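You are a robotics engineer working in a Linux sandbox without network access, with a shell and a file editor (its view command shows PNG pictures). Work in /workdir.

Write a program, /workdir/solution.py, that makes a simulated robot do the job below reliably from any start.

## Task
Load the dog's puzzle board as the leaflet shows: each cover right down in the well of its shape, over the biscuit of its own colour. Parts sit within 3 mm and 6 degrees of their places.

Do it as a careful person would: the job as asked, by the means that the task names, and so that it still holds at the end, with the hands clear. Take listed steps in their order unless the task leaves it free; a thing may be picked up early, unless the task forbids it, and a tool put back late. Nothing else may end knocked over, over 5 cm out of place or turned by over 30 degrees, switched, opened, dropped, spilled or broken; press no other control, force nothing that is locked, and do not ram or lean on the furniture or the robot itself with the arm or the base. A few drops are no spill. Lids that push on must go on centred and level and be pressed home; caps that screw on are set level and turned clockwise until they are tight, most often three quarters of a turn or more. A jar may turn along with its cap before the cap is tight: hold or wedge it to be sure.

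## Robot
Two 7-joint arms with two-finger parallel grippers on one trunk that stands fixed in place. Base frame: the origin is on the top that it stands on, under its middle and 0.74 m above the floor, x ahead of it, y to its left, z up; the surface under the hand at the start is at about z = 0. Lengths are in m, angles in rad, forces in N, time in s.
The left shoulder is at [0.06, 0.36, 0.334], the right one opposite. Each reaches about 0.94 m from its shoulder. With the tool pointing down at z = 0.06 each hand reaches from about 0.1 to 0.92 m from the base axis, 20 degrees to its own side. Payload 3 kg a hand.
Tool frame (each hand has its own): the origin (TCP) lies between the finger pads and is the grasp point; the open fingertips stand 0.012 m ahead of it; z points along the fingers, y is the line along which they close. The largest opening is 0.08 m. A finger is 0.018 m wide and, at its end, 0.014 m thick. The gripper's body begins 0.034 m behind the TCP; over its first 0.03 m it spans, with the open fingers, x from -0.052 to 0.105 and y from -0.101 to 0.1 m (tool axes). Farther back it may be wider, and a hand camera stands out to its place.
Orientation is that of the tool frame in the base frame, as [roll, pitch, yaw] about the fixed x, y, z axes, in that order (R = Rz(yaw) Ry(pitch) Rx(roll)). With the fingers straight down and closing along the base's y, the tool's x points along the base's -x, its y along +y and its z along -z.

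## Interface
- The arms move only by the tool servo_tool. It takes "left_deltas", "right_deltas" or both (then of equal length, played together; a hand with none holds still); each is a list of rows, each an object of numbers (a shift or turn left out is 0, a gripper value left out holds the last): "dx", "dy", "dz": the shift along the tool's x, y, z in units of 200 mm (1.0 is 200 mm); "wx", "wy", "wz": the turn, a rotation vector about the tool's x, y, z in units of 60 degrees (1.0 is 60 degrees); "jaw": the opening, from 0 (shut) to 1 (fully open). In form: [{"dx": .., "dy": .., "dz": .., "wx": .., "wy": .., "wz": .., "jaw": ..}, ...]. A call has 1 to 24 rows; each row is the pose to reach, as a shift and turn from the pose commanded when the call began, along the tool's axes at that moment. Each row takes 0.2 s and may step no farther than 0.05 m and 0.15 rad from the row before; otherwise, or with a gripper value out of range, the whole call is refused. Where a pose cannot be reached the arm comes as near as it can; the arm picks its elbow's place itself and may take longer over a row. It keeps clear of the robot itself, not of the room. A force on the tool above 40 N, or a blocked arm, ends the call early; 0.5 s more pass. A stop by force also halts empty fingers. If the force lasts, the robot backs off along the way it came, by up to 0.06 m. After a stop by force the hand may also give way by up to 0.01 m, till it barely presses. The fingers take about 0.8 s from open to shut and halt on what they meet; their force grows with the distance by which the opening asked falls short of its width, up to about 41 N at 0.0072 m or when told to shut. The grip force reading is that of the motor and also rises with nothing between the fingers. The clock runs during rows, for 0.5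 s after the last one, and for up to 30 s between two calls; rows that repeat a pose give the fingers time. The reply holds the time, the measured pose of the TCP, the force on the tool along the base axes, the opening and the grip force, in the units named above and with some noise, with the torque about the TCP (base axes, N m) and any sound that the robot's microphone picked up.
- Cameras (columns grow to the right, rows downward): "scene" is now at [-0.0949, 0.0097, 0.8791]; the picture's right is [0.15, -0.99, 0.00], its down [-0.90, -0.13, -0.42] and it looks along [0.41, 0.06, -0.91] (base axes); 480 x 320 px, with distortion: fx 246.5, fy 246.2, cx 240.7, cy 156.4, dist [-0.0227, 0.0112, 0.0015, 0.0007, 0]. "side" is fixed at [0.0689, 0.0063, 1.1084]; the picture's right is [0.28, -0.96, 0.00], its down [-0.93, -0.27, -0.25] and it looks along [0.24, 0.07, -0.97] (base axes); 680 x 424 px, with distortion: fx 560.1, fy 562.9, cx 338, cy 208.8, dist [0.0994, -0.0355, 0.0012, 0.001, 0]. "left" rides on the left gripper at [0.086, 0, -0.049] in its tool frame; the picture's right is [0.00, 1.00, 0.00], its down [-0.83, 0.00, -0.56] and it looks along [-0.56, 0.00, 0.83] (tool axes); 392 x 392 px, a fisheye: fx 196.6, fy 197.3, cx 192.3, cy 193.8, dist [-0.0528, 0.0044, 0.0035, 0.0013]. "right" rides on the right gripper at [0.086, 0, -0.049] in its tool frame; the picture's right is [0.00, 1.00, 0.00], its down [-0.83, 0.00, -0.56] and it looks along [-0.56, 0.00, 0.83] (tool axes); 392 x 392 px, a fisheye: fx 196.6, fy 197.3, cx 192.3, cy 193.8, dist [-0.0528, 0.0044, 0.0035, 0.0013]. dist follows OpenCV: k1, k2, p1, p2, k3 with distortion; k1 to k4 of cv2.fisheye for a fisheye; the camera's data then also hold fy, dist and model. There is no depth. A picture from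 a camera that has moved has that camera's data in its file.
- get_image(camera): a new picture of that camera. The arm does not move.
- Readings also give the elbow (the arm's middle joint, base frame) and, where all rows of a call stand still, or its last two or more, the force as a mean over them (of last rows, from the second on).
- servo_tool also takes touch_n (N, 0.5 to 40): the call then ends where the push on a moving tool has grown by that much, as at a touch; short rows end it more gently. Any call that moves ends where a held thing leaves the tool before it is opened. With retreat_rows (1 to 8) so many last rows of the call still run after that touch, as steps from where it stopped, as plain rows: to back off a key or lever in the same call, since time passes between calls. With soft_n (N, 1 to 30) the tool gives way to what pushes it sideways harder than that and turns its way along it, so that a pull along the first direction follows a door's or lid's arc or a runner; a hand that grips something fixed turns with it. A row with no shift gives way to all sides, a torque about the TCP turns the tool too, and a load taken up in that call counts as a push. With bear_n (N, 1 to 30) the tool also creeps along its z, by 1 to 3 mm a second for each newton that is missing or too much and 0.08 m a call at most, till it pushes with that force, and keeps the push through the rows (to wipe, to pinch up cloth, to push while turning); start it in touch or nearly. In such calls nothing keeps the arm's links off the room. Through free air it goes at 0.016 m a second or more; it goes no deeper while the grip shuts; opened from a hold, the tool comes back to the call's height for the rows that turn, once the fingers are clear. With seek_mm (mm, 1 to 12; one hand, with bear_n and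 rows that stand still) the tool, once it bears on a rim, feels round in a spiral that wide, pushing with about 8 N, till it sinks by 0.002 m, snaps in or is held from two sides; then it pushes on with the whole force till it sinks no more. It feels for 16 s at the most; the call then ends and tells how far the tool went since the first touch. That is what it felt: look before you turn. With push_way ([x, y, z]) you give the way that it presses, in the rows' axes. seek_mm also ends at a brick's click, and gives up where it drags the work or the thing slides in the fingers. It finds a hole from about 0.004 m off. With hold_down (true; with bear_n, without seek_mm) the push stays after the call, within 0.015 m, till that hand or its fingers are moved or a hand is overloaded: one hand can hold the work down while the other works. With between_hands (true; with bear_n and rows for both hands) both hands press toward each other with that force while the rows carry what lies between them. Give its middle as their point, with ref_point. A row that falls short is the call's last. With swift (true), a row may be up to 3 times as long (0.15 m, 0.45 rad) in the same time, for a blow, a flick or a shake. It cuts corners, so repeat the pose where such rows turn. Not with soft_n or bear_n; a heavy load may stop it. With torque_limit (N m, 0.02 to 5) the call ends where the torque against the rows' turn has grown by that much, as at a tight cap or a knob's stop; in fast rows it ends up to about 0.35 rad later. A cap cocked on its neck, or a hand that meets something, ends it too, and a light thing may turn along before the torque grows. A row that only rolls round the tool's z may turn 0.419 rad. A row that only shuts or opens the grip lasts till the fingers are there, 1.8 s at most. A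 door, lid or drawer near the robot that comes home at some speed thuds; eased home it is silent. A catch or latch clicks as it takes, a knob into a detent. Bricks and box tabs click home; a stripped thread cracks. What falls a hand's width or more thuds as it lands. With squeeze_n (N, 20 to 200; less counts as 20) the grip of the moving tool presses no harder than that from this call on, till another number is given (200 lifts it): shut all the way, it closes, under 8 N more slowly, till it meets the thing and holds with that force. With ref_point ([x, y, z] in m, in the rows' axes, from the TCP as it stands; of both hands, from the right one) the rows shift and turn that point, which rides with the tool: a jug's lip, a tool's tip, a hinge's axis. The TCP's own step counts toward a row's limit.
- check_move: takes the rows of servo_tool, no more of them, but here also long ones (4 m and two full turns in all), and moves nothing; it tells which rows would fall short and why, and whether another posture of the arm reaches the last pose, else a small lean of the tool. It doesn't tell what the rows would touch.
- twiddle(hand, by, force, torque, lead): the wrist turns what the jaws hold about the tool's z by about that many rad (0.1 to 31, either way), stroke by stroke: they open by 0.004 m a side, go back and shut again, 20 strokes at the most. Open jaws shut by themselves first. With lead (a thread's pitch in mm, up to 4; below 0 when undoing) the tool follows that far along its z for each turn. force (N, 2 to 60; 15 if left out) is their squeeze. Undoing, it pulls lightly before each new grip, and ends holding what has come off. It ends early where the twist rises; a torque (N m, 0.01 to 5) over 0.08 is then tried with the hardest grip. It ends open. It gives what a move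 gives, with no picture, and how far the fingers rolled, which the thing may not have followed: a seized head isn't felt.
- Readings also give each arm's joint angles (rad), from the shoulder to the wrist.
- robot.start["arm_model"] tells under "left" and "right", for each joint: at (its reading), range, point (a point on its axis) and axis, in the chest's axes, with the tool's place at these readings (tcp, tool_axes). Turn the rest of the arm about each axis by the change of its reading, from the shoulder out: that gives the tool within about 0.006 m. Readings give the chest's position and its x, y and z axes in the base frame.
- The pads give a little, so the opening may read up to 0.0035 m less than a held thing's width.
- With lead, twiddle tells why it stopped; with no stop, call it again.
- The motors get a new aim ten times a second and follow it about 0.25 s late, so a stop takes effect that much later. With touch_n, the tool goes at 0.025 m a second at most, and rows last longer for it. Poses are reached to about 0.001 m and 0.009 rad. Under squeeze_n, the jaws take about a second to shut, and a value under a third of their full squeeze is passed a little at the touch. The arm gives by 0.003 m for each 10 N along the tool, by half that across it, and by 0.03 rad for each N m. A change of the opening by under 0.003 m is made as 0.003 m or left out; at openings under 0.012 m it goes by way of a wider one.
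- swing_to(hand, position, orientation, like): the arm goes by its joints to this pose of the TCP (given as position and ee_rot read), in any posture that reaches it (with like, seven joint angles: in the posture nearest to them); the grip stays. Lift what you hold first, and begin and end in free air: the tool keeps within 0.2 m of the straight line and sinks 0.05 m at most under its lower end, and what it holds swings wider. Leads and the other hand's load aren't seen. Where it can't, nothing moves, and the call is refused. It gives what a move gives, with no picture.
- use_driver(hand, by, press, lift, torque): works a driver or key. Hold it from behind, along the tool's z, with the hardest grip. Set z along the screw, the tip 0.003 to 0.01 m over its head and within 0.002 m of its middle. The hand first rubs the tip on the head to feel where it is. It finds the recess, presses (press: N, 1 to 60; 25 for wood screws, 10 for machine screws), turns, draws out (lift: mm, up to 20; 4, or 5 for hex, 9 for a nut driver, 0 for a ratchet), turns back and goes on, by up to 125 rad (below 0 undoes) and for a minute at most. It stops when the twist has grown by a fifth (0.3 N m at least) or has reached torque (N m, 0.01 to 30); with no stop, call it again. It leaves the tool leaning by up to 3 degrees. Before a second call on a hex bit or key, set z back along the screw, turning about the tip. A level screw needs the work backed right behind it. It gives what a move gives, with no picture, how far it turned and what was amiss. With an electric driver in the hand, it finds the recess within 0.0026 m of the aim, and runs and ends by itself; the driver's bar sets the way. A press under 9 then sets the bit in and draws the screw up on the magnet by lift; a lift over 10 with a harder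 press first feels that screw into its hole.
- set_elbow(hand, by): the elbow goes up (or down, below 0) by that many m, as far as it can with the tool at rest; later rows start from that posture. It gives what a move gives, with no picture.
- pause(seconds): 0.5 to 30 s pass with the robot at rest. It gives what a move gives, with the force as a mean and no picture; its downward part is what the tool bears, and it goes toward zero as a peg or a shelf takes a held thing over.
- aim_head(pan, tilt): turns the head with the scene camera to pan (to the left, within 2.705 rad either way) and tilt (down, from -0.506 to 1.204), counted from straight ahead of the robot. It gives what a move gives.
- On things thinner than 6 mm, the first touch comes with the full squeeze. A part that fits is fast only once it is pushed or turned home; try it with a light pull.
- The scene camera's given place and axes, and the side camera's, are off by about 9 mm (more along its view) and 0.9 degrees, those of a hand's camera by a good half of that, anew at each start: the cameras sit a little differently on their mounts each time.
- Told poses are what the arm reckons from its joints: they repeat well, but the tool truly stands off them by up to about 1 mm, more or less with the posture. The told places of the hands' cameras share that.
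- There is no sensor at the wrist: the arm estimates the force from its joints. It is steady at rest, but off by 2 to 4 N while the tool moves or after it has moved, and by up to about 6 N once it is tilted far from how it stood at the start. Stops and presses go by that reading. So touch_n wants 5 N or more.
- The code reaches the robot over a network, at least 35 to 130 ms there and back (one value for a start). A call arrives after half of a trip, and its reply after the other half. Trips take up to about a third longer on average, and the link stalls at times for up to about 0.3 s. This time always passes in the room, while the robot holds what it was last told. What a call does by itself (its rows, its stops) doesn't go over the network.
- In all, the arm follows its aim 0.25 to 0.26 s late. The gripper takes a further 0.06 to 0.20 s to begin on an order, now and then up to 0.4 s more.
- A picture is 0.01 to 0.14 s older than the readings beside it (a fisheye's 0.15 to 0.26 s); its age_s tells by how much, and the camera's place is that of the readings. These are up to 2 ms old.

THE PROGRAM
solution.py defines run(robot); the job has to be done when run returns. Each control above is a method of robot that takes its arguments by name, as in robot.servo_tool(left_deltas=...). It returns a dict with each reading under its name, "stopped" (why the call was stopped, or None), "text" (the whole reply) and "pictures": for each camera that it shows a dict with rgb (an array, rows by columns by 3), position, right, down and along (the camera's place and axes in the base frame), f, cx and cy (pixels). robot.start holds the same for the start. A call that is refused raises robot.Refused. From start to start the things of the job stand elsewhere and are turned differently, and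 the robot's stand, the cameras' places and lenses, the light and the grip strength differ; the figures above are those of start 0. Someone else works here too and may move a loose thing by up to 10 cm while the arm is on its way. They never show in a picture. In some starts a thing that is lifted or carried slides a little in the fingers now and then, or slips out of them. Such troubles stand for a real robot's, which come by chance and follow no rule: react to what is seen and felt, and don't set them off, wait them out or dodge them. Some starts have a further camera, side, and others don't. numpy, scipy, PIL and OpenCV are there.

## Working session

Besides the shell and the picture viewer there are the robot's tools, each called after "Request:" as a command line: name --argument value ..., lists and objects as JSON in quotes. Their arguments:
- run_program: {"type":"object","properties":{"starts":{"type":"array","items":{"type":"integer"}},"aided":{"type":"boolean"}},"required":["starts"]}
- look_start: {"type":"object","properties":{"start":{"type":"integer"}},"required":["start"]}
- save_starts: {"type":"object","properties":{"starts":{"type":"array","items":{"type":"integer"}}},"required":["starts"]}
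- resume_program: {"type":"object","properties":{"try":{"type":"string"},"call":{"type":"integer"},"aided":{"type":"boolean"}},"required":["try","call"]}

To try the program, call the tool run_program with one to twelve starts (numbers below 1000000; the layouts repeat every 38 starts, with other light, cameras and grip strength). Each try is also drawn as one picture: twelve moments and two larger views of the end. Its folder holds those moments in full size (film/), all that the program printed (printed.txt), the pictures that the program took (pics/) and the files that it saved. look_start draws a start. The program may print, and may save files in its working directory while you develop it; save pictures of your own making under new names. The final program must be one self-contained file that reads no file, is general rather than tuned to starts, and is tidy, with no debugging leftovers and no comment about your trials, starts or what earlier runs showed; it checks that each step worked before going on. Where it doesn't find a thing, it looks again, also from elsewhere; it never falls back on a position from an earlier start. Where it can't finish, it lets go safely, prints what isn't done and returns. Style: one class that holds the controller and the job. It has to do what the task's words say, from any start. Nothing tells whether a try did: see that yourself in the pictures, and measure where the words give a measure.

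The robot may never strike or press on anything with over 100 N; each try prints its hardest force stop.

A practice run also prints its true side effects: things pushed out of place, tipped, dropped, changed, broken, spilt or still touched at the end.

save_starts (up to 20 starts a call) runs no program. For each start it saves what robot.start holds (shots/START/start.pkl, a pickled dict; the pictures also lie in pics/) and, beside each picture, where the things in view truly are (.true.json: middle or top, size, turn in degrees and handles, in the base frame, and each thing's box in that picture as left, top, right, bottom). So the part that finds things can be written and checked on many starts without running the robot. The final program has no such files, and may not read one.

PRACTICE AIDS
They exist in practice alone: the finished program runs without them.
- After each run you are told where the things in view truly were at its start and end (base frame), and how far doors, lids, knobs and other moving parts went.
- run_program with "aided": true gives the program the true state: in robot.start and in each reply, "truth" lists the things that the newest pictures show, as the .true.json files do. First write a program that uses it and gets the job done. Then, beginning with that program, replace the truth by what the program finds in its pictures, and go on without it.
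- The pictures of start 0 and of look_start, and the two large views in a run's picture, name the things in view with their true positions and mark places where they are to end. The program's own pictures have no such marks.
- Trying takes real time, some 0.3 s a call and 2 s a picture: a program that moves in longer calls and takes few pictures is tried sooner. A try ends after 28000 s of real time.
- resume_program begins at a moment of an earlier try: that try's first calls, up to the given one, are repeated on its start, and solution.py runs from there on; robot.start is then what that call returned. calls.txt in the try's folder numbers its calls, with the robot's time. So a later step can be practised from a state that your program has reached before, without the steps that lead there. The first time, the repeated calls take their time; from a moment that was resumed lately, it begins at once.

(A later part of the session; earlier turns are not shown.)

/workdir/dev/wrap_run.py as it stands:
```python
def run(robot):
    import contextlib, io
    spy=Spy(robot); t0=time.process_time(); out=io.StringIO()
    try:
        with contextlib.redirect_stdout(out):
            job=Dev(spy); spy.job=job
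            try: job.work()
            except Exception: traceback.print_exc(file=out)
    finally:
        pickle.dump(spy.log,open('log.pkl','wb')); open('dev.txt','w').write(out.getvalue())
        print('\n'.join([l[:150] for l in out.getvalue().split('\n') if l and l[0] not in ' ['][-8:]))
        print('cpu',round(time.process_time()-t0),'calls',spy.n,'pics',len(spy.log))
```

Request:
run_program --starts '[126,127,129]' --aided true

```text
start 126: the program ran to its end; ended at 230 s after 163 calls; force stops 0; side effects: none; picture: runs/032_start126/film.png
truly, at the start (base frame, m): puzzle board middle [0.385, 0.0, 0.013], turned -90.0 degrees; bone biscuit middle [0.155, -0.231, 0.008], turned -125.0 degrees; round cover middle [0.508, 0.217, 0.028], turned -39.0 degrees; bone biscuit middle [0.256, 0.221, 0.008], turned -128.0 degrees; square cover middle [0.49, -0.222, 0.028], turned 5.0 degrees; bone biscuit middle [0.247, -0.36, 0.008], turned 124.0 degrees; six-sided cover middle [0.403, 0.232, 0.028], turned -81.0 degrees; bone biscuit middle [0.375, -0.209, 0.008], turned 132.0 degrees; three-sided cover middle [0.41, -0.433, 0.028], turned -120.0 degrees; bone biscuit middle [0.342, 0.321, 0.008], turned 170.0 degrees; five-sided cover middle [0.374, 0.443, 0.028], turned 92.0 degrees; leaflet middle [0.669, 0.0, 0.133], turned -90.0 degrees; dog leads carton middle [0.62, -0.44, 0.045], turned -88.0 degrees; dog toys carton middle [0.615, 0.45, 0.045], turned -93.0 degrees
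truly, at the end (base frame, m): puzzle board middle [0.385, 0.0, 0.013], turned -90.0 degrees; bone biscuit middle [0.433, 0.101, 0.016], turned -89.0 degrees; round cover middle [0.508, 0.217, 0.028], turned -39.0 degrees; bone biscuit middle [0.434, -0.001, 0.016], turned -90.0 degrees; square cover middle [0.49, -0.222, 0.028], turned 5.0 degrees; bone biscuit middle [0.156, -0.331, 0.008], turned 119.0 degrees; six-sided cover middle [0.403, 0.232, 0.028], turned -81.0 degrees; bone biscuit middle [0.324, 0.058, 0.016], turned -92.0 degrees; three-sided cover middle [0.41, -0.433, 0.028], turned -120.0 degrees; bone biscuit middle [0.333, -0.06, 0.016], turned -90.0 degrees; five-sided cover middle [0.374, 0.443, 0.028], turned 92.0 degrees
Trouble: it can't be made out how the black biscuit lies
Trouble: no grip reaches the black biscuit
Trouble: it can't be made out how the black biscuit lies
Trouble: no grip reaches the black biscuit
Trouble: no grip reaches the black biscuit
Not in place: black biscuit, black cover, red cover, green cover, white cover, yellow cover
cpu 20 calls 163 pics 25

start 127: the program ran to its end; ended at 907 s after 607 calls; force stops 0; side effects: none; picture: runs/032_start127/film.png
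truly, at the start (base frame, m): puzzle board middle [0.428, -0.015, 0.013], turned -84.0 degrees; bone biscuit middle [0.378, -0.232, 0.008], turned 108.0 degrees; round cover middle [0.416, 0.245, 0.028], turned 3.0 degrees; bone biscuit middle [0.229, 0.182, 0.008], turned 132.0 degrees; square cover middle [0.443, -0.267, 0.028], turned -113.0 degrees; bone biscuit middle [0.273, -0.281, 0.008], turned -84.0 degrees; six-sided cover middle [0.43, 0.353, 0.028], turned -76.0 degrees; bone biscuit middle [0.214, -0.096, 0.008], turned 137.0 degrees; three-sided cover middle [0.375, -0.379, 0.028], turned 117.0 degrees; bone biscuit middle [0.321, 0.32, 0.008], turned 86.0 degrees; five-sided cover middle [0.304, 0.429, 0.028], turned -37.0 degrees; dog toys carton middle [0.615, 0.45, 0.045], turned -93.0 degrees; leaflet middle [0.669, 0.0, 0.133], turned -90.0 degrees; dog leads carton middle [0.62, -0.44, 0.045], turned -88.0 degrees
truly, at the end (base frame, m): puzzle board middle [0.428, -0.015, 0.013], turned -84.0 degrees; bone biscuit middle [0.466, 0.092, 0.016], turned -83.0 degrees; round cover middle [0.416, 0.245, 0.028], turned 3.0 degrees; bone biscuit middle [0.478, -0.009, 0.016], turned 97.0 degrees; square cover middle [0.443, -0.267, 0.028], turned -113.0 degrees; bone biscuit middle [0.487, -0.111, 0.016], turned 97.0 degrees; six-sided cover middle [0.43, 0.353, 0.028], turned -76.0 degrees; bone biscuit middle [0.355, 0.038, 0.016], turned -85.0 degrees; three-sided cover middle [0.375, -0.379, 0.028], turned 117.0 degrees; bone biscuit middle [0.384, -0.081, 0.016], turned 96.0 degrees; five-sided cover middle [0.304, 0.429, 0.028], turned -37.0 degrees
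Trouble: the right hand met something above the yellow biscuit
Trouble: the left hand met something above the yellow biscuit
Trouble: the right hand met something above the yellow biscuit
Trouble: the left hand met something above the yellow biscuit
Trouble: the right hand met something above the yellow biscuit
Trouble: no grip reaches the yellow biscuit
Trouble: no grip reaches the yellow biscuit
Not in place: yellow biscuit, black cover, red cover, green cover, white cover, yellow cover
cpu 66 calls 607 pics 108

start 129: the program ran to its end; ended at 292 s after 230 calls; force stops 0; side effects: none; picture: runs/032_start129/film.png
truly, at the start (base frame, m): puzzle board middle [0.335, 0.0, 0.013], turned -90.0 degrees; bone biscuit middle [0.086, -0.159, 0.008], turned -107.0 degrees; round cover middle [0.447, 0.223, 0.028], turned 179.0 degrees; bone biscuit middle [0.175, 0.129, 0.008], turned -158.0 degrees; square cover middle [0.343, -0.221, 0.028], turned 142.0 degrees; bone biscuit middle [0.211, -0.22, 0.008], turned 43.0 degrees; six-sided cover middle [0.374, 0.305, 0.028], turned 139.0 degrees; bone biscuit middle [0.133, -0.177, 0.008], turned 124.0 degrees; three-sided cover middle [0.311, -0.329, 0.028], turned -26.0 degrees; bone biscuit middle [0.235, 0.281, 0.008], turned 106.0 degrees; five-sided cover middle [0.392, 0.405, 0.028], turned 77.0 degrees; leaflet middle [0.604, -0.006, 0.133], turned -94.0 degrees; dog toys carton middle [0.565, 0.45, 0.045], turned -93.0 degrees; dog leads carton middle [0.57, -0.44, 0.045], turned -88.0 degrees
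truly, at the end (base frame, m): puzzle board middle [0.335, 0.0, 0.013], turned -90.0 degrees; bone biscuit middle [0.384, 0.102, 0.016], turned -90.0 degrees; round cover middle [0.447, 0.223, 0.028], turned 179.0 degrees; bone biscuit middle [0.385, 0.0, 0.016], turned -90.0 degrees; square cover middle [0.398, -0.23, 0.028], turned 134.0 degrees; bone biscuit middle [0.384, -0.102, 0.016], turned 90.0 degrees; six-sided cover middle [0.374, 0.305, 0.028], turned 139.0 degrees; bone biscuit middle [0.272, 0.061, 0.016], turned -87.0 degrees; three-sided cover middle [0.311, -0.329, 0.028], turned -26.0 degrees; bone biscuit middle [0.284, -0.06, 0.016], turned 90.0 degrees; five-sided cover middle [0.392, 0.405, 0.028], turned 77.0 degrees
Not in place: black cover, red cover, green cover, white cover, yellow cover
cpu 20 calls 230 pics 34
```

```bash
cd /workdir; for s in 126 127 129; do grep -E "STUDY|Trouble|^\[|down:|TRUTH|SEEK|STOP|NOT|SEAT|sight|ODD" runs/032_start$s/dev.txt | sed -e 's/biscuit//' -e 's/final=//' -e 's/^ *\[[0-9]*\] //' -e 's/share.*//' -e 's/board.*true/true/' | cut -c1-110 | head -42; echo; done
```

```text
t=40 black  left False cost 3.8 lean 30 w36 sh0
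TRUTH moved black  96 mm from [ 0.247 -0.36   0.   ] to [ 0.156 -0.331  0.   ] turn -5 tilt 0
p7 STUDY black  was 0 est tilt 0 true 0 [ 0.156 -0.331  0.008] err [1.4 0.2 0.2] best 0.92
Trouble: it can't be made out how the black  lies
Trouble: no grip reaches the black 
t=54 red  right True cost 1.3 lean -22 w36 sh3
p9 sight [ 0.2  0.2 -0.9 -0.3  0.1] 0.78 true [-1.3 -0.2  0.5 -0.3] 0
down: left 3.1 [0.7, -0.7, 1.9] opening 0.0343
p10 inspect SEAT est [-1.6 -0.3  0.  -0.3] ok=True true [-1. -1.  0.  0.] 
t=89 green  left False cost 3.3 lean -15 w18 sh0
down: left 2.2 [-0.6, -1.4, 1.0] opening 0.0172
t=117 green  left True cost 1.1 lean 0 w36 sh0
p14 sight [-0.1 -0.2 -0.3  0.3  0.2] 0.67 true [0.5 0.8 0.5 0.4] 1
down: left 3.6 [0.5, -1.1, 1.3] opening 0.0343
p15 inspect SEAT est [-1.6 -1.6 -0.   1.9] ok=True true [-2. -1.  0.  1.] 
t=145 white  right True cost 2.0 lean 32 w36 sh4
p17 sight [-0.9 -0.2  0.9 -1.5  0.2] 0.86 true [ 1.1  0.9  1.7 -0. ] 1
down: left 0.4 [2.4, 0.6, 2.2] opening 0.0342
p18 inspect SEAT est [ 0.2  0.2 -0.  -0.3] ok=True true [0. 0. 0. 0.] 
t=184 yellow  left True cost 1.3 lean 0 w36 sh0
p20 sight [-0.5  0.1 -1.2  0.2 -0.1] 0.69 true [-0.2  0.8  0.2 -0.2] 0
down: left 4.3 [-0.3, -0.8, 0.7] opening 0.0342
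p21 inspect SEAT est [ 0.9 -2.1 -0.  -2. ] ok=True true [ 1. -2.  0. -2.] 
p22 STUDY black  was 0 est tilt 0 true 0 [ 0.156 -0.331  0.008] err [-2.1  3.1  0.1] best 0.96
Trouble: it can't be made out how the black  lies
Trouble: no grip reaches the black 
Trouble: no grip reaches the black 

t=39 black  left True cost 3.2 lean 0 w36 sh0
p8 sight [-0.5  0.5 -0.1 -0.6  0. ] 0.73 true [ 1.4 -0.2 -0.1  0.4] 0
down: left 3.2 [-0.9, 1.7, 5.7] opening 0.0342
p9 inspect SEAT est [-1.6  0.  -0.   0.6] ok=True true [-1.4  0.2  0.   1. ] 
t=75 red  right True cost 0.9 lean 22 w36 sh3
p11 sight [-0.8  0.5  0.8 -1.6 -0.2] 0.79 true [ 2.1  0.3  1.  -0.3] 0
down: left 2.8 [-0.4, 0.2, 2.7] opening 0.0342
p12 inspect SEAT est [-0.   0.5 -0.   0.2] ok=True true [-0.7  0.8  0.   1. ] 
t=107 green  left True cost 1.3 lean 0 w36 sh0
p14 sight [-0.1  0.5 -0.1  0.4 -0.1] 0.69 true [ 1.3  0.2  0.2 -1.2] 0
down: left 2.9 [0.4, -0.1, 1.5] opening 0.0342
p15 inspect SEAT est [-0.5 -0.2 -0.   1.4] ok=True true [-1.1  0.3  0.   1. ] 
t=140 white  right False cost 2.8 lean 0 w18 sh0
down: left 1.8 [-1.7, -0.7, 3.8] opening 0.0171
t=168 white  right True cost 1.0 lean 32 w36 sh4
p19 sight [-0.4  0.4  0.8 -1.3 -0.2] 0.89 true [ 2.  -0.1  1.3  0.4] 0
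down: left 0.8 [1.2, -1.7, 3.2] opening 0.0342
p20 inspect ODD est tilt 15 true 0 [ 0.384 -0.081  0.016] centre err [2.3 0.8 1.4] 
t=194 white  right False cost 1.8 lean -0 w17 sh1
p21 inspect SEAT est [ 0.9 -0.  -0.  -0.3] ok=True true [ 1.4 -0.9  0.   0. ] 
t=200 yellow  left True cost 1.1 lean 0 w36 sh0
p23 sight [-0.6  0.5 -0.3 -0.5  0.1] 0.72 true [ 0.8 -0.6 -0.1 -0.5] 0
down: left 3.8 [0.6, -0.4, 1.4] opening 0.0342
p24 inspect SEAT est [-5.2 -0.4 -0.  -2.1] ok=False true [-5.1 -1.2  0.  -1. ] 
t=231 yellow  left False cost 7.3 lean 0 w37 sh6
p25 inspect SEAT est [-5.2 -0.4 -0.  -1.4] ok=False true [-5.1 -1.2  0.  -1. ] 
down: left 8.8 [0.6, 0.7, 0.7] opening 0.0353
Trouble: the left hand met something above the yellow 
p29 STUDY yellow  was 0 est tilt 0 true 0 [0.355 0.037 0.016] err [-0.9  0.5  0.1] best 0.79
t=267 yellow  right False cost 6.6 lean 0 w37 sh6
p30 inspect SEAT est [-5.2 -0.6  0.  -1.7] ok=False true [-5.1 -1.2  0.  -1. ] 
down: left 9.3 [0.5, 2.0, 3.3] opening 0.0364
Trouble: the right hand met something above the yellow 
p34 STUDY yellow  was 0 est tilt 0 true 0 [0.355 0.037 0.016] err [-0.8  0.7  0.1] best 0.79
t=310 yellow  left False cost 7.4 lean 0 w36 sh6
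p35 inspect SEAT est [-5.4 -0.5  0.  -1.4] ok=False true [-5.1 -1.2  0.  -1. ] 
down: left 5.9 [0.2, 0.8, 1.6] opening 0.0353
Trouble: the left hand met something above the yellow 
p39 STUDY yellow  was 0 est tilt 0 true 0 [0.355 0.037 0.016] err [-0.6  0.6  0.1] best 0.78
t=350 yellow  right False cost 7.2 lean 0 w36 sh6
p40 inspect SEAT est [-5.3 -0.4 -0.  -2. ] ok=False true [-5.1 -1.2  0.  -2. ] 
down: left 9.3 [0.1, -1.2, 2.3] opening 0.0364

t=40 black  left False cost 2.6 lean 0 w18 sh0
TRUTH moved red cover 56 mm from [ 0.343 -0.221  0.   ] to [ 0.398 -0.23   0.   ] turn -8 tilt 0
down: left 1.9 [0.3, -0.9, 0.4] opening 0.0172
t=67 black  left True cost 0.9 lean 0 w36 sh0
p10 sight [-0.7 -0.2  0.1 -0.2  0. ] 0.71 true [ 0.2 -0.1  0.5  0.1] 0
down: left 3.8 [-1.7, -0.6, 0.6] opening 0.0343
p11 inspect SEAT est [-1.1 -0.4 -0.   0.3] ok=True true [-1.  0.  0.  0.] 
t=96 red  right True cost 1.6 lean -22 w36 sh3
p13 sight [-0.7 -0.1 -0.3 -1.   0.1] 0.76 true [ 0.9  0.1 -0.5 -1.1] 1
down: left 4.1 [0.2, 2.4, 3.1] opening 0.0343
p14 inspect SEAT est [-0.1  0.4  0.  -1.1] ok=True true [ 0. -0.  0.  0.] 
t=128 green  left False cost 5.6 lean -15 w18 sh0
down: left 1.8 [-2.2, -1.7, 0.8] opening 0.0172
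t=155 green  left False cost 2.8 lean 0 w18 sh0
down: left 1.7 [-0.9, -0.2, 0.2] opening 0.0172
t=172 green  left True cost 1.1 lean 0 w36 sh0
p20 sight [ 0.2 -0.3 -0.7  1.   0. ] 0.69 true [ 0.3 -0.5  0.2 -0.4] 0
down: left 4.0 [-0.6, -1.3, -0.4] opening 0.0344
p21 inspect SEAT est [-0.3 -0.3 -0.   0.3] ok=True true [-1.  0.  0.  0.] 
t=198 white  right True cost 1.3 lean 32 w36 sh4
p23 sight [-0.5 -0.1  0.3 -1.   0.1] 0.81 true [ 0.4  0.1 -0.  -0.1] 0
down: left 1.0 [0.2, 4.8, 3.9] opening 0.0341
p24 inspect ODD est tilt 14 true 0 [ 0.284 -0.06   0.016] centre err [ 1.2 -0.4  1.4] 
t=229 white  left False cost 1.9 lean 1 w18 sh1
p25 inspect SEAT est [ 0.5 -0.1  0.  -0.9] ok=True true [1. 0. 0. 0.] 
t=238 yellow  left False cost 4.1 lean -15 w36 sh0
down: left 1.9 [-1.7, 0.1, -0.3] opening 0.0347
t=261 yellow  left True cost 1.2 lean 0 w36 sh0
p29 sight [ 0.3 -0.2 -0.5  0.7 -0.2] 0.64 true [ 0.7  0.3 -0.4 -0.2] 0
down: left 3.9 [-1.1, -0.8, 1.5] opening 0.0341
p30 inspect SEAT est [-0.5  0.8  0.   3.1] ok=True true [-1.  1.  0.  3.] 
```

```bash
cd /workdir && ls && wc -l src/*.py && cat mk.sh && ls runs | tail -5
```

```text
dev
mk.sh
pics
runs
shots
solution.py
src
start0
v
   73 src/a_geom.py
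  160 src/b_arm.py
  249 src/c_things.py
  251 src/d1_camera.py
  207 src/d2_parts.py
  337 src/e_job.py
  299 src/f_look.py
  191 src/g_steps.py
 1767 total
cat src/*.py dev/wrap.py dev/wrap_vis.py dev/wrap_run.py > solution.py
031_start126
031_start127
032_start126
032_start127
032_start129
```

```bash
cd /workdir && cat src/a_geom.py src/b_arm.py src/c_things.py
```

```text
"""Load the dog's puzzle board: five biscuits into their pockets, then five covers over them."""
from contextlib import suppress
from functools import cache, partial
from itertools import islice, product
from types import SimpleNamespace

import cv2
import numpy as np
from scipy.ndimage import gaussian_filter, map_coordinates
from scipy.spatial import ConvexHull
from scipy.spatial.transform import Rotation

HANDS = ("left", "right")
UP = np.array([0.0, 0.0, 1.0])
DOWN = np.diag([-1.0, 1.0, -1.0])


# ---------------------------------------------------------------- geometry

def turn(axis, angle):
    """Rotation matrices about axis 0, 1 or 2, one for each angle."""
    angle = np.asarray(angle, float)
    a, b = (axis + 1) % 3, (axis + 2) % 3
    out = np.zeros(angle.shape + (3, 3))
    out[..., axis, axis] = 1
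    out[..., a, a] = out[..., b, b] = np.cos(angle)
    out[..., b, a] = np.sin(angle)
    out[..., a, b] = -out[..., b, a]
    return out


def frame(position=(0, 0, 0), rotation=np.eye(3)):
    """Homogeneous transforms from positions and rotation matrices."""
    position = np.asarray(position, float)
    out = np.zeros(np.broadcast_shapes(position.shape[:-1], rotation.shape[:-2]) + (4, 4))
    out[..., :3, :3], out[..., :3, 3], out[..., 3, 3] = rotation, position, 1
    return out


def flat(x, y, yaw, z=0.0):
    """The frame of something that stands level."""
    return frame((x, y, z), turn(2, yaw))


def nudge(steps):
    """The transforms of small shifts and rotation vectors."""
    return frame(steps[..., :3], Rotation.from_rotvec(steps[..., 3:]).as_matrix())


def raised(pose, by):
    return frame(UP * by) @ pose


def apply(pose, points):
    return points @ np.swapaxes(pose[..., :3, :3], -1, -2) + pose[..., None, :3, 3]


def heading(pose):
    return np.arctan2(pose[1, 0], pose[0, 0])


def tilt(pose):
    return np.arccos(np.clip(pose[2, 2], -1, 1))


def wrap(angle, period=2 * np.pi):
    return (angle + period / 2) % period - period / 2


def unit(vectors):
    return vectors / (np.linalg.norm(vectors, axis=-1, keepdims=True) + 1e-12)


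# ---------------------------------------------------------------- the arms

# The right arm is described; the left one is its mirror image.
MIRROR = {"left": np.diag([1.0, -1.0, 1.0, 1.0]), "right": np.eye(4)}
SHOULDER = np.array([0.06, -0.36, 0.334])
UPPER_ARM, FOREARM = np.array([0.0825, 0, 0.316]), np.array([-0.0825, 0, 0.384])
WRIST, TOOL = np.array([-0.088, 0, 0]), np.array([0, 0, 0.207])
# Each joint: the axis it turns about, and the way from it to the next joint.
JOINTS = ((2, 0 * UP), (1, 0 * UP), (2, UPPER_ARM), (1, FOREARM), (2, 0 * UP), (1, WRIST), (2, TOOL))
PARKED = np.array([0, -0.35, 0, 1.75, 0, np.pi - 1.4, 0])

# Balls that enclose the links: link, middle (from the link's far end) and radius, in mm.
LINK_BALLS = np.array([
    (0, 0, 0, -170, 62), (0, 0, -10, -110, 64), (0, 0, -40, -50, 64), (0, 0, -70, 0, 62),
    (1, 0, 70, 0, 62), (1, 0, 40, 50, 64), (1, 0, 10, 110, 64), (1, 0, 0, 165, 62),
    (2, -82, 0, -100, 62), (2, -45, 30, -50, 60), (2, 0, 55, 0, 58),
    (3, 82, -55, -384, 58), (3, 45, -30, -334, 60), (3, 0, 0, -284, 62),
    (4, 0, 0, -225, 60), (4, 0, 40, -175, 52), (4, 0, 75, -120, 42), (4, 0, 85, -65, 42), (4, 0, 75, 0, 56),
    (5, 88, 0, 0, 56), (5, 44, 0, 0, 54), (5, 0, 0, -38, 50), (5, 0, 0, 15, 50),
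    (6, 0, 0, -140, 48), (6, -42, 42, -128, 32)])
LINK_RADII = LINK_BALLS[:, 4] / 1000
UPPER, LOWER = slice(0, 8), slice(17, None)
GRIPPER_BALLS = np.array(
    [(0, y, -50, 19) for y in range(-87, 88, 29)] + [(0, y, -82, 32) for y in range(-75, 76, 30)]
    + [(-42, y, z, 16) for y in (-9, 9) for z in (-55, -76)] + [(94, 0, -66, 19), (65, 0, -82, 20), (40, 0, -95, 20)])
FINGERTIPS, FINGER_HALF_WIDTH, FINGER_THICKNESS = 0.012, 0.009, 0.014
JAW_PLAY, WELL_PLAY = 0.02, 0.005
FINGER_BALLS = np.array([(x, y, z, r) for x in (-3, 3) for y, z, r in
                         ((7, 5, 7.5), (8, -4, 8.5), (11, -15, 11), (13, -27, 14))])


def other_hand(hand):
    return HANDS[hand == "left"]


def arm_shape(hand, angles):
    """The tool's pose and the middles of the link balls at these joint angles."""
    rotation, position, balls = np.eye(3), SHOULDER, []
    for index, (axis, way) in enumerate(JOINTS):
        rotation = rotation @ turn(axis, angles[..., index])
        position = position + rotation @ way
        balls.append(apply(frame(position, rotation), LINK_BALLS[LINK_BALLS[:, 0] == index, 1:4] / 1000))
    mirror = MIRROR[hand]
    return mirror @ frame(position, rotation) @ mirror, np.concatenate(balls, -2) @ mirror[:3, :3]


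def hand_balls(opening):
    """Middles and radii of the balls round the gripper and its fingers, in the tool frame."""
    finger = FINGER_BALLS + (0, 500 * opening, 0, 0)
    return np.vstack([GRIPPER_BALLS, finger, finger * (1, -1, 1, 1)]) / 1000


def postures(hand, pose, limits):
    """All joint angles that put the tool at this pose, over a fine sweep of the last joint."""
    pose = MIRROR[hand] @ pose @ MIRROR[hand]
    q7 = np.arange(*limits[6], 0.02)
    wrist = pose[:3, :3] @ turn(2, -q7)
    back = (SHOULDER - pose[:3, 3]) @ wrist + TOOL + WRIST
    upper, fore = np.linalg.norm(UPPER_ARM), np.linalg.norm(FOREARM)
    found = []
    with np.errstate(invalid="ignore"):
        bend = np.arccos(((back ** 2).sum(1) - upper ** 2 - fore ** 2) / (2 * upper * fore))
        q4 = bend + np.arccos(UPPER_ARM @ FOREARM / (upper * fore))
        seen = -FOREARM - turn(1, -q4) @ UPPER_ARM
        spread = np.arccos(seen[:, 2] / np.hypot(back[:, 0], back[:, 2]))
        for flip, over in product((1, -1), repeat=2):
            q6 = np.arctan2(-back[:, 0], back[:, 2]) + flip * spread
            way = np.einsum("nij,nj->ni", turn(1, q6), back)
            q5 = np.arctan2(seen[:, 1], seen[:, 0]) - np.arctan2(way[:, 1], way[:, 0])
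            rest = wrist @ turn(1, -q6) @ turn(2, -q5) @ turn(1, -q4)
            q1 = np.arctan2(over * rest[:, 1, 2], over * rest[:, 0, 2])
            q3 = np.arctan2(over * rest[:, 2, 1], -over * rest[:, 2, 0])
            found.append(np.c_[q1, over * np.arccos(rest[:, 2, 2]), q3, q4, wrap(q5), wrap(q6), q7])
        found = np.vstack(found)
        return found[((found > limits[:, 0]) & (found < limits[:, 1])).all(1)]


def strain(angles, limits):
    """How awkward postures are: twisted, or near the ends of the joints."""
    room = np.minimum(angles - limits[:, 0], limits[:, 1] - angles)
    return angles ** 2 @ (0.1, 0.05, 0.5, 0, 0.5, 0, 0.03) + 6 * (np.maximum(0.3 - room, 0) ** 2).sum(-1)


def block(pose, half_x, half_y, rounding, top, x=0.0, y=0.0, slope=0.0):
    """An obstacle: a prism on a rounded rectangle, set at x, y in the frame of pose; its y faces may slope in."""
    return (*(pose @ (x, y, 0, 1))[:2], heading(pose), half_x, half_y, rounding, top, slope)


# What the hands keep away from: the bench, the foot of each arm, the mast that bears the head, a parked arm.
BENCH = block(frame(), 9, 9, 0, 0)
BODY = [block(frame(), 0.03, 0, 0.104, 0.25, 0.03, y) for y in (0.36, -0.36)] + [
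    block(frame(), 0, 0, 0.055, 0.06), block(frame(), 0.09, 0.026, 0, 0.108, -0.018),
    block(frame(), 0.055, 0, 0.04, 1.0, -0.06)]
PARKED_LINKS = {hand: arm_shape(hand, PARKED)[1] for hand in HANDS}


def gaps(middles, radii, blocks):
    """The distance from a set of balls to each block."""
    x, y, yaw, half_x, half_y, rounding, top, slope = np.array(blocks).T
    dx, dy, z = middles[..., 0, None] - x, middles[..., 1, None] - y, middles[..., 2, None]
    along = abs(dx * np.cos(yaw) + dy * np.sin(yaw)) - half_x
    across = (abs(dy * np.cos(yaw) - dx * np.sin(yaw)) - half_y + slope * np.minimum(z, top)) / np.hypot(1, slope)
    beside = np.sqrt(np.maximum(along, 0) ** 2 + np.maximum(across, 0) ** 2) - rounding
    return (np.sqrt(np.maximum(beside, 0) ** 2 + np.maximum(z - top, 0) ** 2) - np.reshape(radii, (-1, 1))).min(-2)


def ball_gaps(middles, radii, others, other_radii):
    """The distance from a set of balls to each of some others."""
    apart = np.linalg.norm(middles[..., :, None, :] - others[..., None, :, :], axis=-1)
    return (apart - radii[:, None] - other_radii).min(-2)


def hand_gaps(tools, balls, blocks):
    """What is left between a hand, at these poses, and each thing that stands still."""
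    middles, radii = apply(tools, balls[:, :3]), balls[:, 3]
    padded = radii + np.where(radii > 0.015, 0.005, 0.002)
    return np.concatenate([gaps(middles, padded, blocks), gaps(middles, radii, BODY + [BENCH])], -1)


def hand_room(tools, balls, blocks):
    return hand_gaps(tools, balls, blocks).min(-1)


def arm_gaps(hand, angles, balls, blocks):
    """What is left between a whole arm, in these postures, and each thing and each piece of the robot."""
    tools, links = arm_shape(hand, angles)
    gripper, free = balls[:len(GRIPPER_BALLS)], (links[..., UPPER.stop:, :], LINK_RADII[UPPER.stop:])
    lower = np.concatenate([links[..., LOWER, :], apply(tools, gripper[:, :3])], -2)
    return np.concatenate([
        hand_gaps(tools, balls, blocks), gaps(*free, blocks + [BENCH]) - 0.015, gaps(*free, BODY),
        ball_gaps(lower, np.r_[LINK_RADII[LOWER], gripper[:, 3]], links[..., UPPER, :], LINK_RADII[UPPER]) - 0.045,
        ball_gaps(*free, PARKED_LINKS[other_hand(hand)], LINK_RADII) - 0.045], -1)


def winding_route(start, goal, aims, reach):
    """Grow a tree of clear swings from either end, toward the aims, until the two meet; None if they don't."""
    trees = [[start]], [[goal]]

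    def grow(tree, aim):
        branch = min(tree, key=lambda way: np.linalg.norm(way[-1] - aim))
        tree.append(branch + [reach(branch[-1], aim)])
        return tree[-1][-1]

    for count, aim in enumerate(aims):
        tip = grow(trees[count % 2], aim)
        if np.array_equal(grow(trees[1 - count % 2], tip), tip):
            return shortened(trees[0][-1] + trees[1][-1][-2::-1], reach)
    return None


def shortened(way, reach):
    """The stops of a way after its first, without those that can be passed by."""
    stops = []
    while len(way) > 1:
        ahead = [index for index in range(2, len(way)) if np.array_equal(reach(way[0], way[index]), way[index])]
        way = way[max(ahead, default=1):]
        stops.append(way[0])
    return stops


# ---------------------------------------------------------------- the things

BOARD_HALF, BOARD_TOP = (0.16, 0.11), 0.026
WELL_FLOOR, POCKET_FLOOR = 0.016, 0.008
COVER_WALL, COVER_TOP, KNOB_TOP, KNOB_RADIUS = 0.004, 0.0334, 0.055, 0.011
# A cover from the foot up: the body's inset at each height, then the radii of the neck and the knob.
COVER_BODY = (0.0011, 0), (0, 0.003), (0, 0.028), (0.004, COVER_TOP)
COVER_NECK = (0.0075, COVER_TOP), (0.0075, 0.0422)
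COVER_KNOB = (0.0108, 0.0422), (0.0108, 0.054), (0.0098, KNOB_TOP)
BISCUIT_HALF, BISCUIT_TOP = (0.018, 0.009), 0.015
# A biscuit as it looks, with its edges rounded off: a quarter of its outline, and the heights of its faces.
BISCUIT_END = (0.0071, 0.0054), (0.0101, 0.0087), (0.016, 0.0087), (0.0174, 0.0073)
BISCUIT_FACES = 0.0014, 0.0149
ROUND = 36
# In the leaflet's order: the well's place on the board, its sides, its inner radius and its cover's.
WELLS = {"black": (0.102, 0.05, 6, 0.0277, 0.02685), "red": (0.0, 0.05, 4, 0.0269, 0.026),
         "green": (-0.102, 0.05, ROUND, 0.0288, 0.0282), "white": (0.06, -0.052, 5, 0.0279, 0.0267),
         "yellow": (-0.06, -0.062, 3, 0.0259, 0.025)}
CARTON_HALF, CARTON_TOP = (0.165, 0.1), 0.09
LEAFLET_HALF, LEAFLET_TOP, LEAFLET_LEAN = 0.21, 0.265, 0.53
SPOTS = np.array(list(product(np.arange(0.01, 0.7, 0.02), np.arange(-0.7, 0.71, 0.02), [0.0])))


def polygon(sides, inner, z=0.0, x=0.0, y=0.0):
    """The corners of a regular polygon with one side facing -y, counter-clockwise."""
    angles = (np.arange(sides) + 0.5) * 2 * np.pi / sides - np.pi / 2
    outer = inner / np.cos(np.pi / sides)
    return np.c_[x + outer * np.cos(angles), y + outer * np.sin(angles), np.full(sides, z)]


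def rectangle(half_x, half_y, z=0.0):
    return np.array([(half_x, -half_y, z), (half_x, half_y, z), (-half_x, half_y, z), (-half_x, -half_y, z)])


def along_edges(corners, spacing, inset=0.0):
    """Evenly spaced points on a closed line, and its direction at each."""
    ways = np.roll(corners, -1, 0) - corners
    lengths = np.linalg.norm(ways, axis=1)
    ends = np.cumsum(lengths)
    count = max(4, int(ends[-1] / spacing))
    places = (np.arange(count) + 0.5) * ends[-1] / count
    edge = np.searchsorted(ends, places)
    left = ends[edge] - places
    points = corners[edge] + ways[edge] * (1 - left / lengths[edge])[:, None]
    keep = (np.minimum(left, lengths[edge] - left) >= inset) | (lengths[edge] < 4 * inset)
    return points[keep], unit(ways[edge])[keep]


def edge_points(corners):
    """The planes of a convex solid, and rows of: a point on an edge, its direction, the two faces' normals."""
    hull, rows = ConvexHull(corners), []
    normals = hull.equations[:, :3]
    for face, k in np.ndindex(hull.neighbors.shape):
        other = hull.neighbors[face, k]
        if other > face and normals[face] @ normals[other] < 0.9999:
            start, end = corners[np.delete(hull.simplices[face], k)]
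            count = max(1, int(np.linalg.norm(end - start) / 0.0012))
            rows += [(start + (end - start) * (step + 0.5) / count, unit(end - start), normals[face], normals[other])
                     for step in range(count)]
    return np.unique(hull.equations.round(6), axis=0), np.array(rows)


def new_thing(name, colour, solids, **more):
    """Something to be found by its colour and shape; the shape is given as convex solids."""
    corners = np.vstack(solids)
    return SimpleNamespace(name=name, colour=colour, solids=solids, shape=[edge_points(solid) for solid in solids],
                           corners=corners, middle=corners.mean(0) * UP, pose=None,
                           size=np.linalg.norm(np.ptp(corners, axis=0)) / 2, **more)


def new_part(colour, kind):
    """A biscuit or cover.

    It has its seat on the board, the height above which its plain colour shows, the turns in which it can lie
    tipped over, and the shifts and turns by which it is likely to slide in the fingers.
    """
    x, y, sides, _, inner = WELLS[colour]
    if kind == "cover":
        foot, floor, plain = polygon(sides, inner), WELL_FLOOR, COVER_BODY[2][1]
        solids = [np.vstack([polygon(sides, inner - inset, z) for inset, z in COVER_BODY])]
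        solids += [np.vstack([polygon(20, radius, z) for radius, z in rings]) for rings in (COVER_NECK, COVER_KNOB)]
        solids.append(np.vstack([polygon(sides, inner - COVER_WALL, z) for z in (-0.0004, 0.0004)]))
        on_knob = np.arctan2(COVER_KNOB[1][1] - plain, COVER_KNOB[1][0] - inner)
        tipped = [turn(0, np.pi / 2), turn(0, on_knob)]
        slide = 0.002, 0.0003, 0.003, 0.008, 0.04, 0.08
    else:
        foot, floor, plain, sides = rectangle(*BISCUIT_HALF), POCKET_FLOOR, BISCUIT_TOP, 2
        end = np.array([(along, side * across, 0) for along, across in BISCUIT_END for side in (1, -1)])
        solids = [np.vstack([plan + UP * z for z in BISCUIT_FACES]) for plan in (rectangle(*BISCUIT_END[0]), end, -end)]
        tipped = [turn(0, np.pi / 2)]
        slide = 0.0005, 0.0003, 0.0012, 0.008, 0.015, 0.01
    return new_thing(f"{colour} {kind}", colour, solids, cover=kind == "cover", sides=sides, foot=foot, plain=plain,
                     tipped=tipped, slide=np.array(slide), seat=flat(x, y, 0, floor), blur=np.inf, failures=[],
                     doubt=0, last=None, unseen=np.ones(len(SPOTS), bool))


def new_room():
    """The leaflet that leans behind the board, and the cartons to its left and right."""
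    sheet = np.array([(x, LEAFLET_LEAN * z + y, z) for x, y, z in
                      product((-LEAFLET_HALF, LEAFLET_HALF), (0, 0.003), (0, LEAFLET_TOP))])
    carton = np.vstack([rectangle(*CARTON_HALF, z) for z in (0, CARTON_TOP)])
    return [new_thing("leaflet", "white", [sheet], plain=0), new_thing("toys", "green", [carton], plain=0),
            new_thing("leads", "white", [carton], plain=0)]


def nearest_turn(part, pose, like):
    """Of the poses in which the part looks the same, the one that is turned most like another."""
    off = heading(np.linalg.inv(pose) @ like)
    return pose @ flat(0, 0, off if part.sides == ROUND else off - wrap(off, 2 * np.pi / part.sides))


def middle_of(thing, pose):
    return apply(pose, thing.middle[None])[0]


def resting(part, rotation):
    """A part turned in this way and set on the level, with its middle over the origin."""
    return frame((*-(rotation @ part.middle)[:2], -(part.corners @ rotation[2]).min() * (rotation[2, 2] < 1)), rotation)


def levelled(part, pose):
    """The pose in which a nearly upright part comes to stand: on the bench, in its well or on the board."""
    lowest = apply(pose, part.foot)[:, 2].min()
    level = min((0, part.seat[2, 3], BOARD_TOP), key=lambda height: abs(height - lowest))
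    return flat(*pose[:2, 3], heading(pose), level)


def plainest(part, pose):
    """A measured pose, made plain: a biscuit is the same upside down, and what is all but level stands level."""
    if not part.cover and pose[2, 2] < 0:
        pose = pose @ frame(2 * part.middle, DOWN)
    if tilt(pose) > 0.1:
        return pose
    level = levelled(part, pose)
    return level if abs(level[2, 3] - pose[2, 3]) < 0.004 else flat(*pose[:2, 3], heading(pose), pose[2, 3])


def part_blocks(part, pose):
    corners = apply(pose, part.corners)
    top = corners[:, 2].max()
    if tilt(pose) > 0.3:
        middle = middle_of(part, pose)
        return [block(frame(middle), 0, 0, np.linalg.norm((corners - middle)[:, :2], axis=1).max(), top)]
    if not part.cover:
        return [block(pose, *BISCUIT_HALF, 0, top)]
    outer = np.linalg.norm(part.foot[0])
    return [block(pose, 0, 0, outer, top - KNOB_TOP + COVER_TOP), block(pose, 0, 0, KNOB_RADIUS, top)]


def room_blocks(leaflet, toys, leads):
    """The leaning leaflet, both cartons, and the walls that stand behind and beside the cartons."""
    return [block(leaflet, LEAFLET_HALF, 0.2, 0, LEAFLET_TOP, y=0.194, slope=LEAFLET_LEAN),
            block(toys, *CARTON_HALF, 0, CARTON_TOP), block(leads, *CARTON_HALF, 0, CARTON_TOP),
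            block(frame(), 0.5, 2, 0, 2, x=toys[0, 3] + 0.64), block(frame(), 2, 0.5, 0, 2, y=toys[1, 3] + 0.735)]


def new_grip(cost, pose, width, drop=None, play=JAW_PLAY, give=0.05):
    """A way to hold a part.

    It has the tool's pose in the part's frame, the width held, the height over its seat to which the part can be
    lowered in it (None if it can't), the opening with which the fingers come, and the share by which the width may
    turn out otherwise.
    """
    return SimpleNamespace(cost=cost, pose=pose, width=width, drop=drop, opening=width + play, give=give)


@cache
def plain_grips(cover):
    """Ways to hold a part that stands upright, the plainest first."""
    found = []

    def add(cost, yaw, lean, shift, lowest, width, drop=None):
        z = lowest + FINGERTIPS * np.cos(lean) + FINGER_HALF_WIDTH * abs(np.sin(lean))
        pose = flat(0, 0, np.radians(yaw)) @ frame((shift, 0, 0.05 if cover else z), turn(1, lean) @ DOWN)
        found.append(new_grip(cost, pose, width, drop))

    if cover:
        for yaw, lean in product(range(0, 360, 20), np.radians([0, 15, -15, 30, -30, 42])):
            add(3 * abs(lean), yaw, lean, 0.002 * np.sin(lean), 0, 2 * KNOB_RADIUS, 0)
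    else:
        # Fingers that hold a biscuit by its ends don't fit into a well, and stop on the board.
        length, breadth = 2 * np.array(BISCUIT_HALF)
        for yaw, lean in product((0, 180), np.radians([0, 22, -22, 32, -32])):
            shift, cost = 0.007 * np.sin(lean), 3 * abs(lean)
            add(cost + 2 * (lean != 0), yaw, lean, shift, 0.009, breadth, 0)
            add(cost + 4.5, yaw + 90, lean, shift, 0.011, length, BOARD_TOP - POCKET_FLOOR - 0.011)
        slants = list(product((0, 15, -15, 30, -34, 40, 50), (0, 0.005, -0.005, 0.01, -0.01)))
        slants += [(lean, np.sign(lean) * shift) for lean in (-34, 50) for shift in (0.013, 0.0155, 0.02)]
        for yaw, skew, (lean, shift) in product(range(0, 360, 90), (0, 12, -12, 24, -24), slants):
            by_ends, lean = yaw % 180 > 0, np.radians(lean)
            cost = 1 + 0.3 * by_ends + abs(skew) / 25 + 1.5 * abs(lean) + (220 if by_ends else 100) * abs(shift)
            if not by_ends or abs(shift) < 0.016:
                add(cost, yaw + skew, lean, shift, 0.003, length if by_ends else breadth)
    return sorted(found, key=lambda grip: grip.cost)


def tipped_grips(part, pose):
    """Ways to hold a part that lies tipped over: by its knob, across its body, or from its top to its foot."""
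    upper, found = np.arctan2(pose[2, 1], pose[2, 0]), []
    if part.sides < ROUND:
        upper -= wrap(upper + np.pi / 2, np.pi / part.sides)

    def add(cost, roll, middle, back, width, leans=np.radians(np.arange(40, 140, 10)), spin=0.0):
        for lean, side in product(leans, (spin, spin + np.pi)):
            tool = flat(0, 0, upper + roll) @ frame(middle, turn(1, lean)) @ flat(0, 0, side) @ frame(UP * back, DOWN)
            balls = np.c_[apply(tool, GRIPPER_BALLS[:, :3] / 1000), np.ones(len(GRIPPER_BALLS))]
            if all(((balls @ planes.T).max(1) > GRIPPER_BALLS[:, 3] / 1000 - 0.002).all() for planes, _ in part.shape):
                found.append(new_grip(cost + lean + 3 * abs(roll), tool, width))

    for roll in np.radians([0, 18, -18, 30, -30]):
        body = (part.solids[0] if part.cover else part.corners) @ turn(2, upper + roll)
        height, width = body[:, 2].max(), np.ptp(body[:, 1])
        add(1.5, roll, (0.7 * body[:, 0].max(), 0, height / 2), 0, height, [np.pi / 2], np.pi / 2)
        one, other = (body[side * body[:, 1] > (side * body[:, 1]).max() - 0.0003].mean(0) for side in (1, -1))
        if part.cover:
            add(0, roll, UP * 0.048, 0.006, 2 * KNOB_RADIUS)
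        if width < 0.066 and abs(one[0] - other[0]) < 0.003:
            for cost, back in ((0.7, 0.002), (0.7, 0.006)) if part.cover else ((0, 0.012), (0.7, 0.006)):
                add(cost, roll, (one + other) / 2, back, width)
    return sorted(found, key=lambda grip: grip.cost)


def top_grips(part, pose, walls=np.zeros((0, 3))):
    """Ways to pick a part by whatever is uppermost, from straight above, with the fingers between it and the walls."""
    shape = part.shape if part.cover else [edge_points(np.vstack([part.foot, part.foot + UP * BISCUIT_TOP]))]
    points, found = apply(pose, np.vstack([rows[:, 0] for _, rows in shape])), []
    top, rotations = points[:, 2].max(), turn(2, np.radians(np.arange(0, 360, 8))) @ DOWN
    for depth in (0.018, 0.026, 0.034) if part.cover else (0.0058, 0.008, 0.011, 0.014):
        if len(walls) and top - depth < WELL_FLOOR + 0.0005:
            break
        slabs = points[points[:, 2] > top - depth] @ rotations
        widths = np.ptp(slabs[..., 1], axis=1)
        for (rotation, slab), shift in product(zip(rotations, slabs), (0, 0.003, -0.003, 0.006, -0.006)):
            x = (slab[:, 0].min() + slab[:, 0].max()) / 2 + shift
            held, rim = (some[abs(some[:, 0] - x) < FINGER_HALF_WIDTH, 1] for some in (slab, walls @ rotation))
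            if len(held) < 10:
                continue
            y, width = (held.min() + held.max()) / 2, np.ptp(held)
            room = np.array([np.min(side * (rim - y), where=side * (rim - y) > 0, initial=1) for side in (1, -1)])
            play = np.minimum((room - width / 2 - FINGER_THICKNESS) / 2, 0.003 if len(walls) else JAW_PLAY / 2)
            skew = max(width - widths[abs(rotations[:, 0] @ rotation[0]) > 0.88].min(), 0)
            if width < 0.06 and skew < 0.01 and play.min() > -0.0005:
                tool = frame(rotation @ (x, y + (play[0] - play[1]) / 2, depth - top - FINGERTIPS), rotation)
                tight = 1500 * max(0.002 - play.min(), 0)
                cost = 1 + tight + 40 * width + 100 * (skew + abs(shift) - depth / (1 + part.cover))
                found.append(new_grip(cost, np.linalg.inv(pose) @ tool, width, None, play.sum(), 0.4))
    return sorted(found, key=lambda grip: grip.cost)
```

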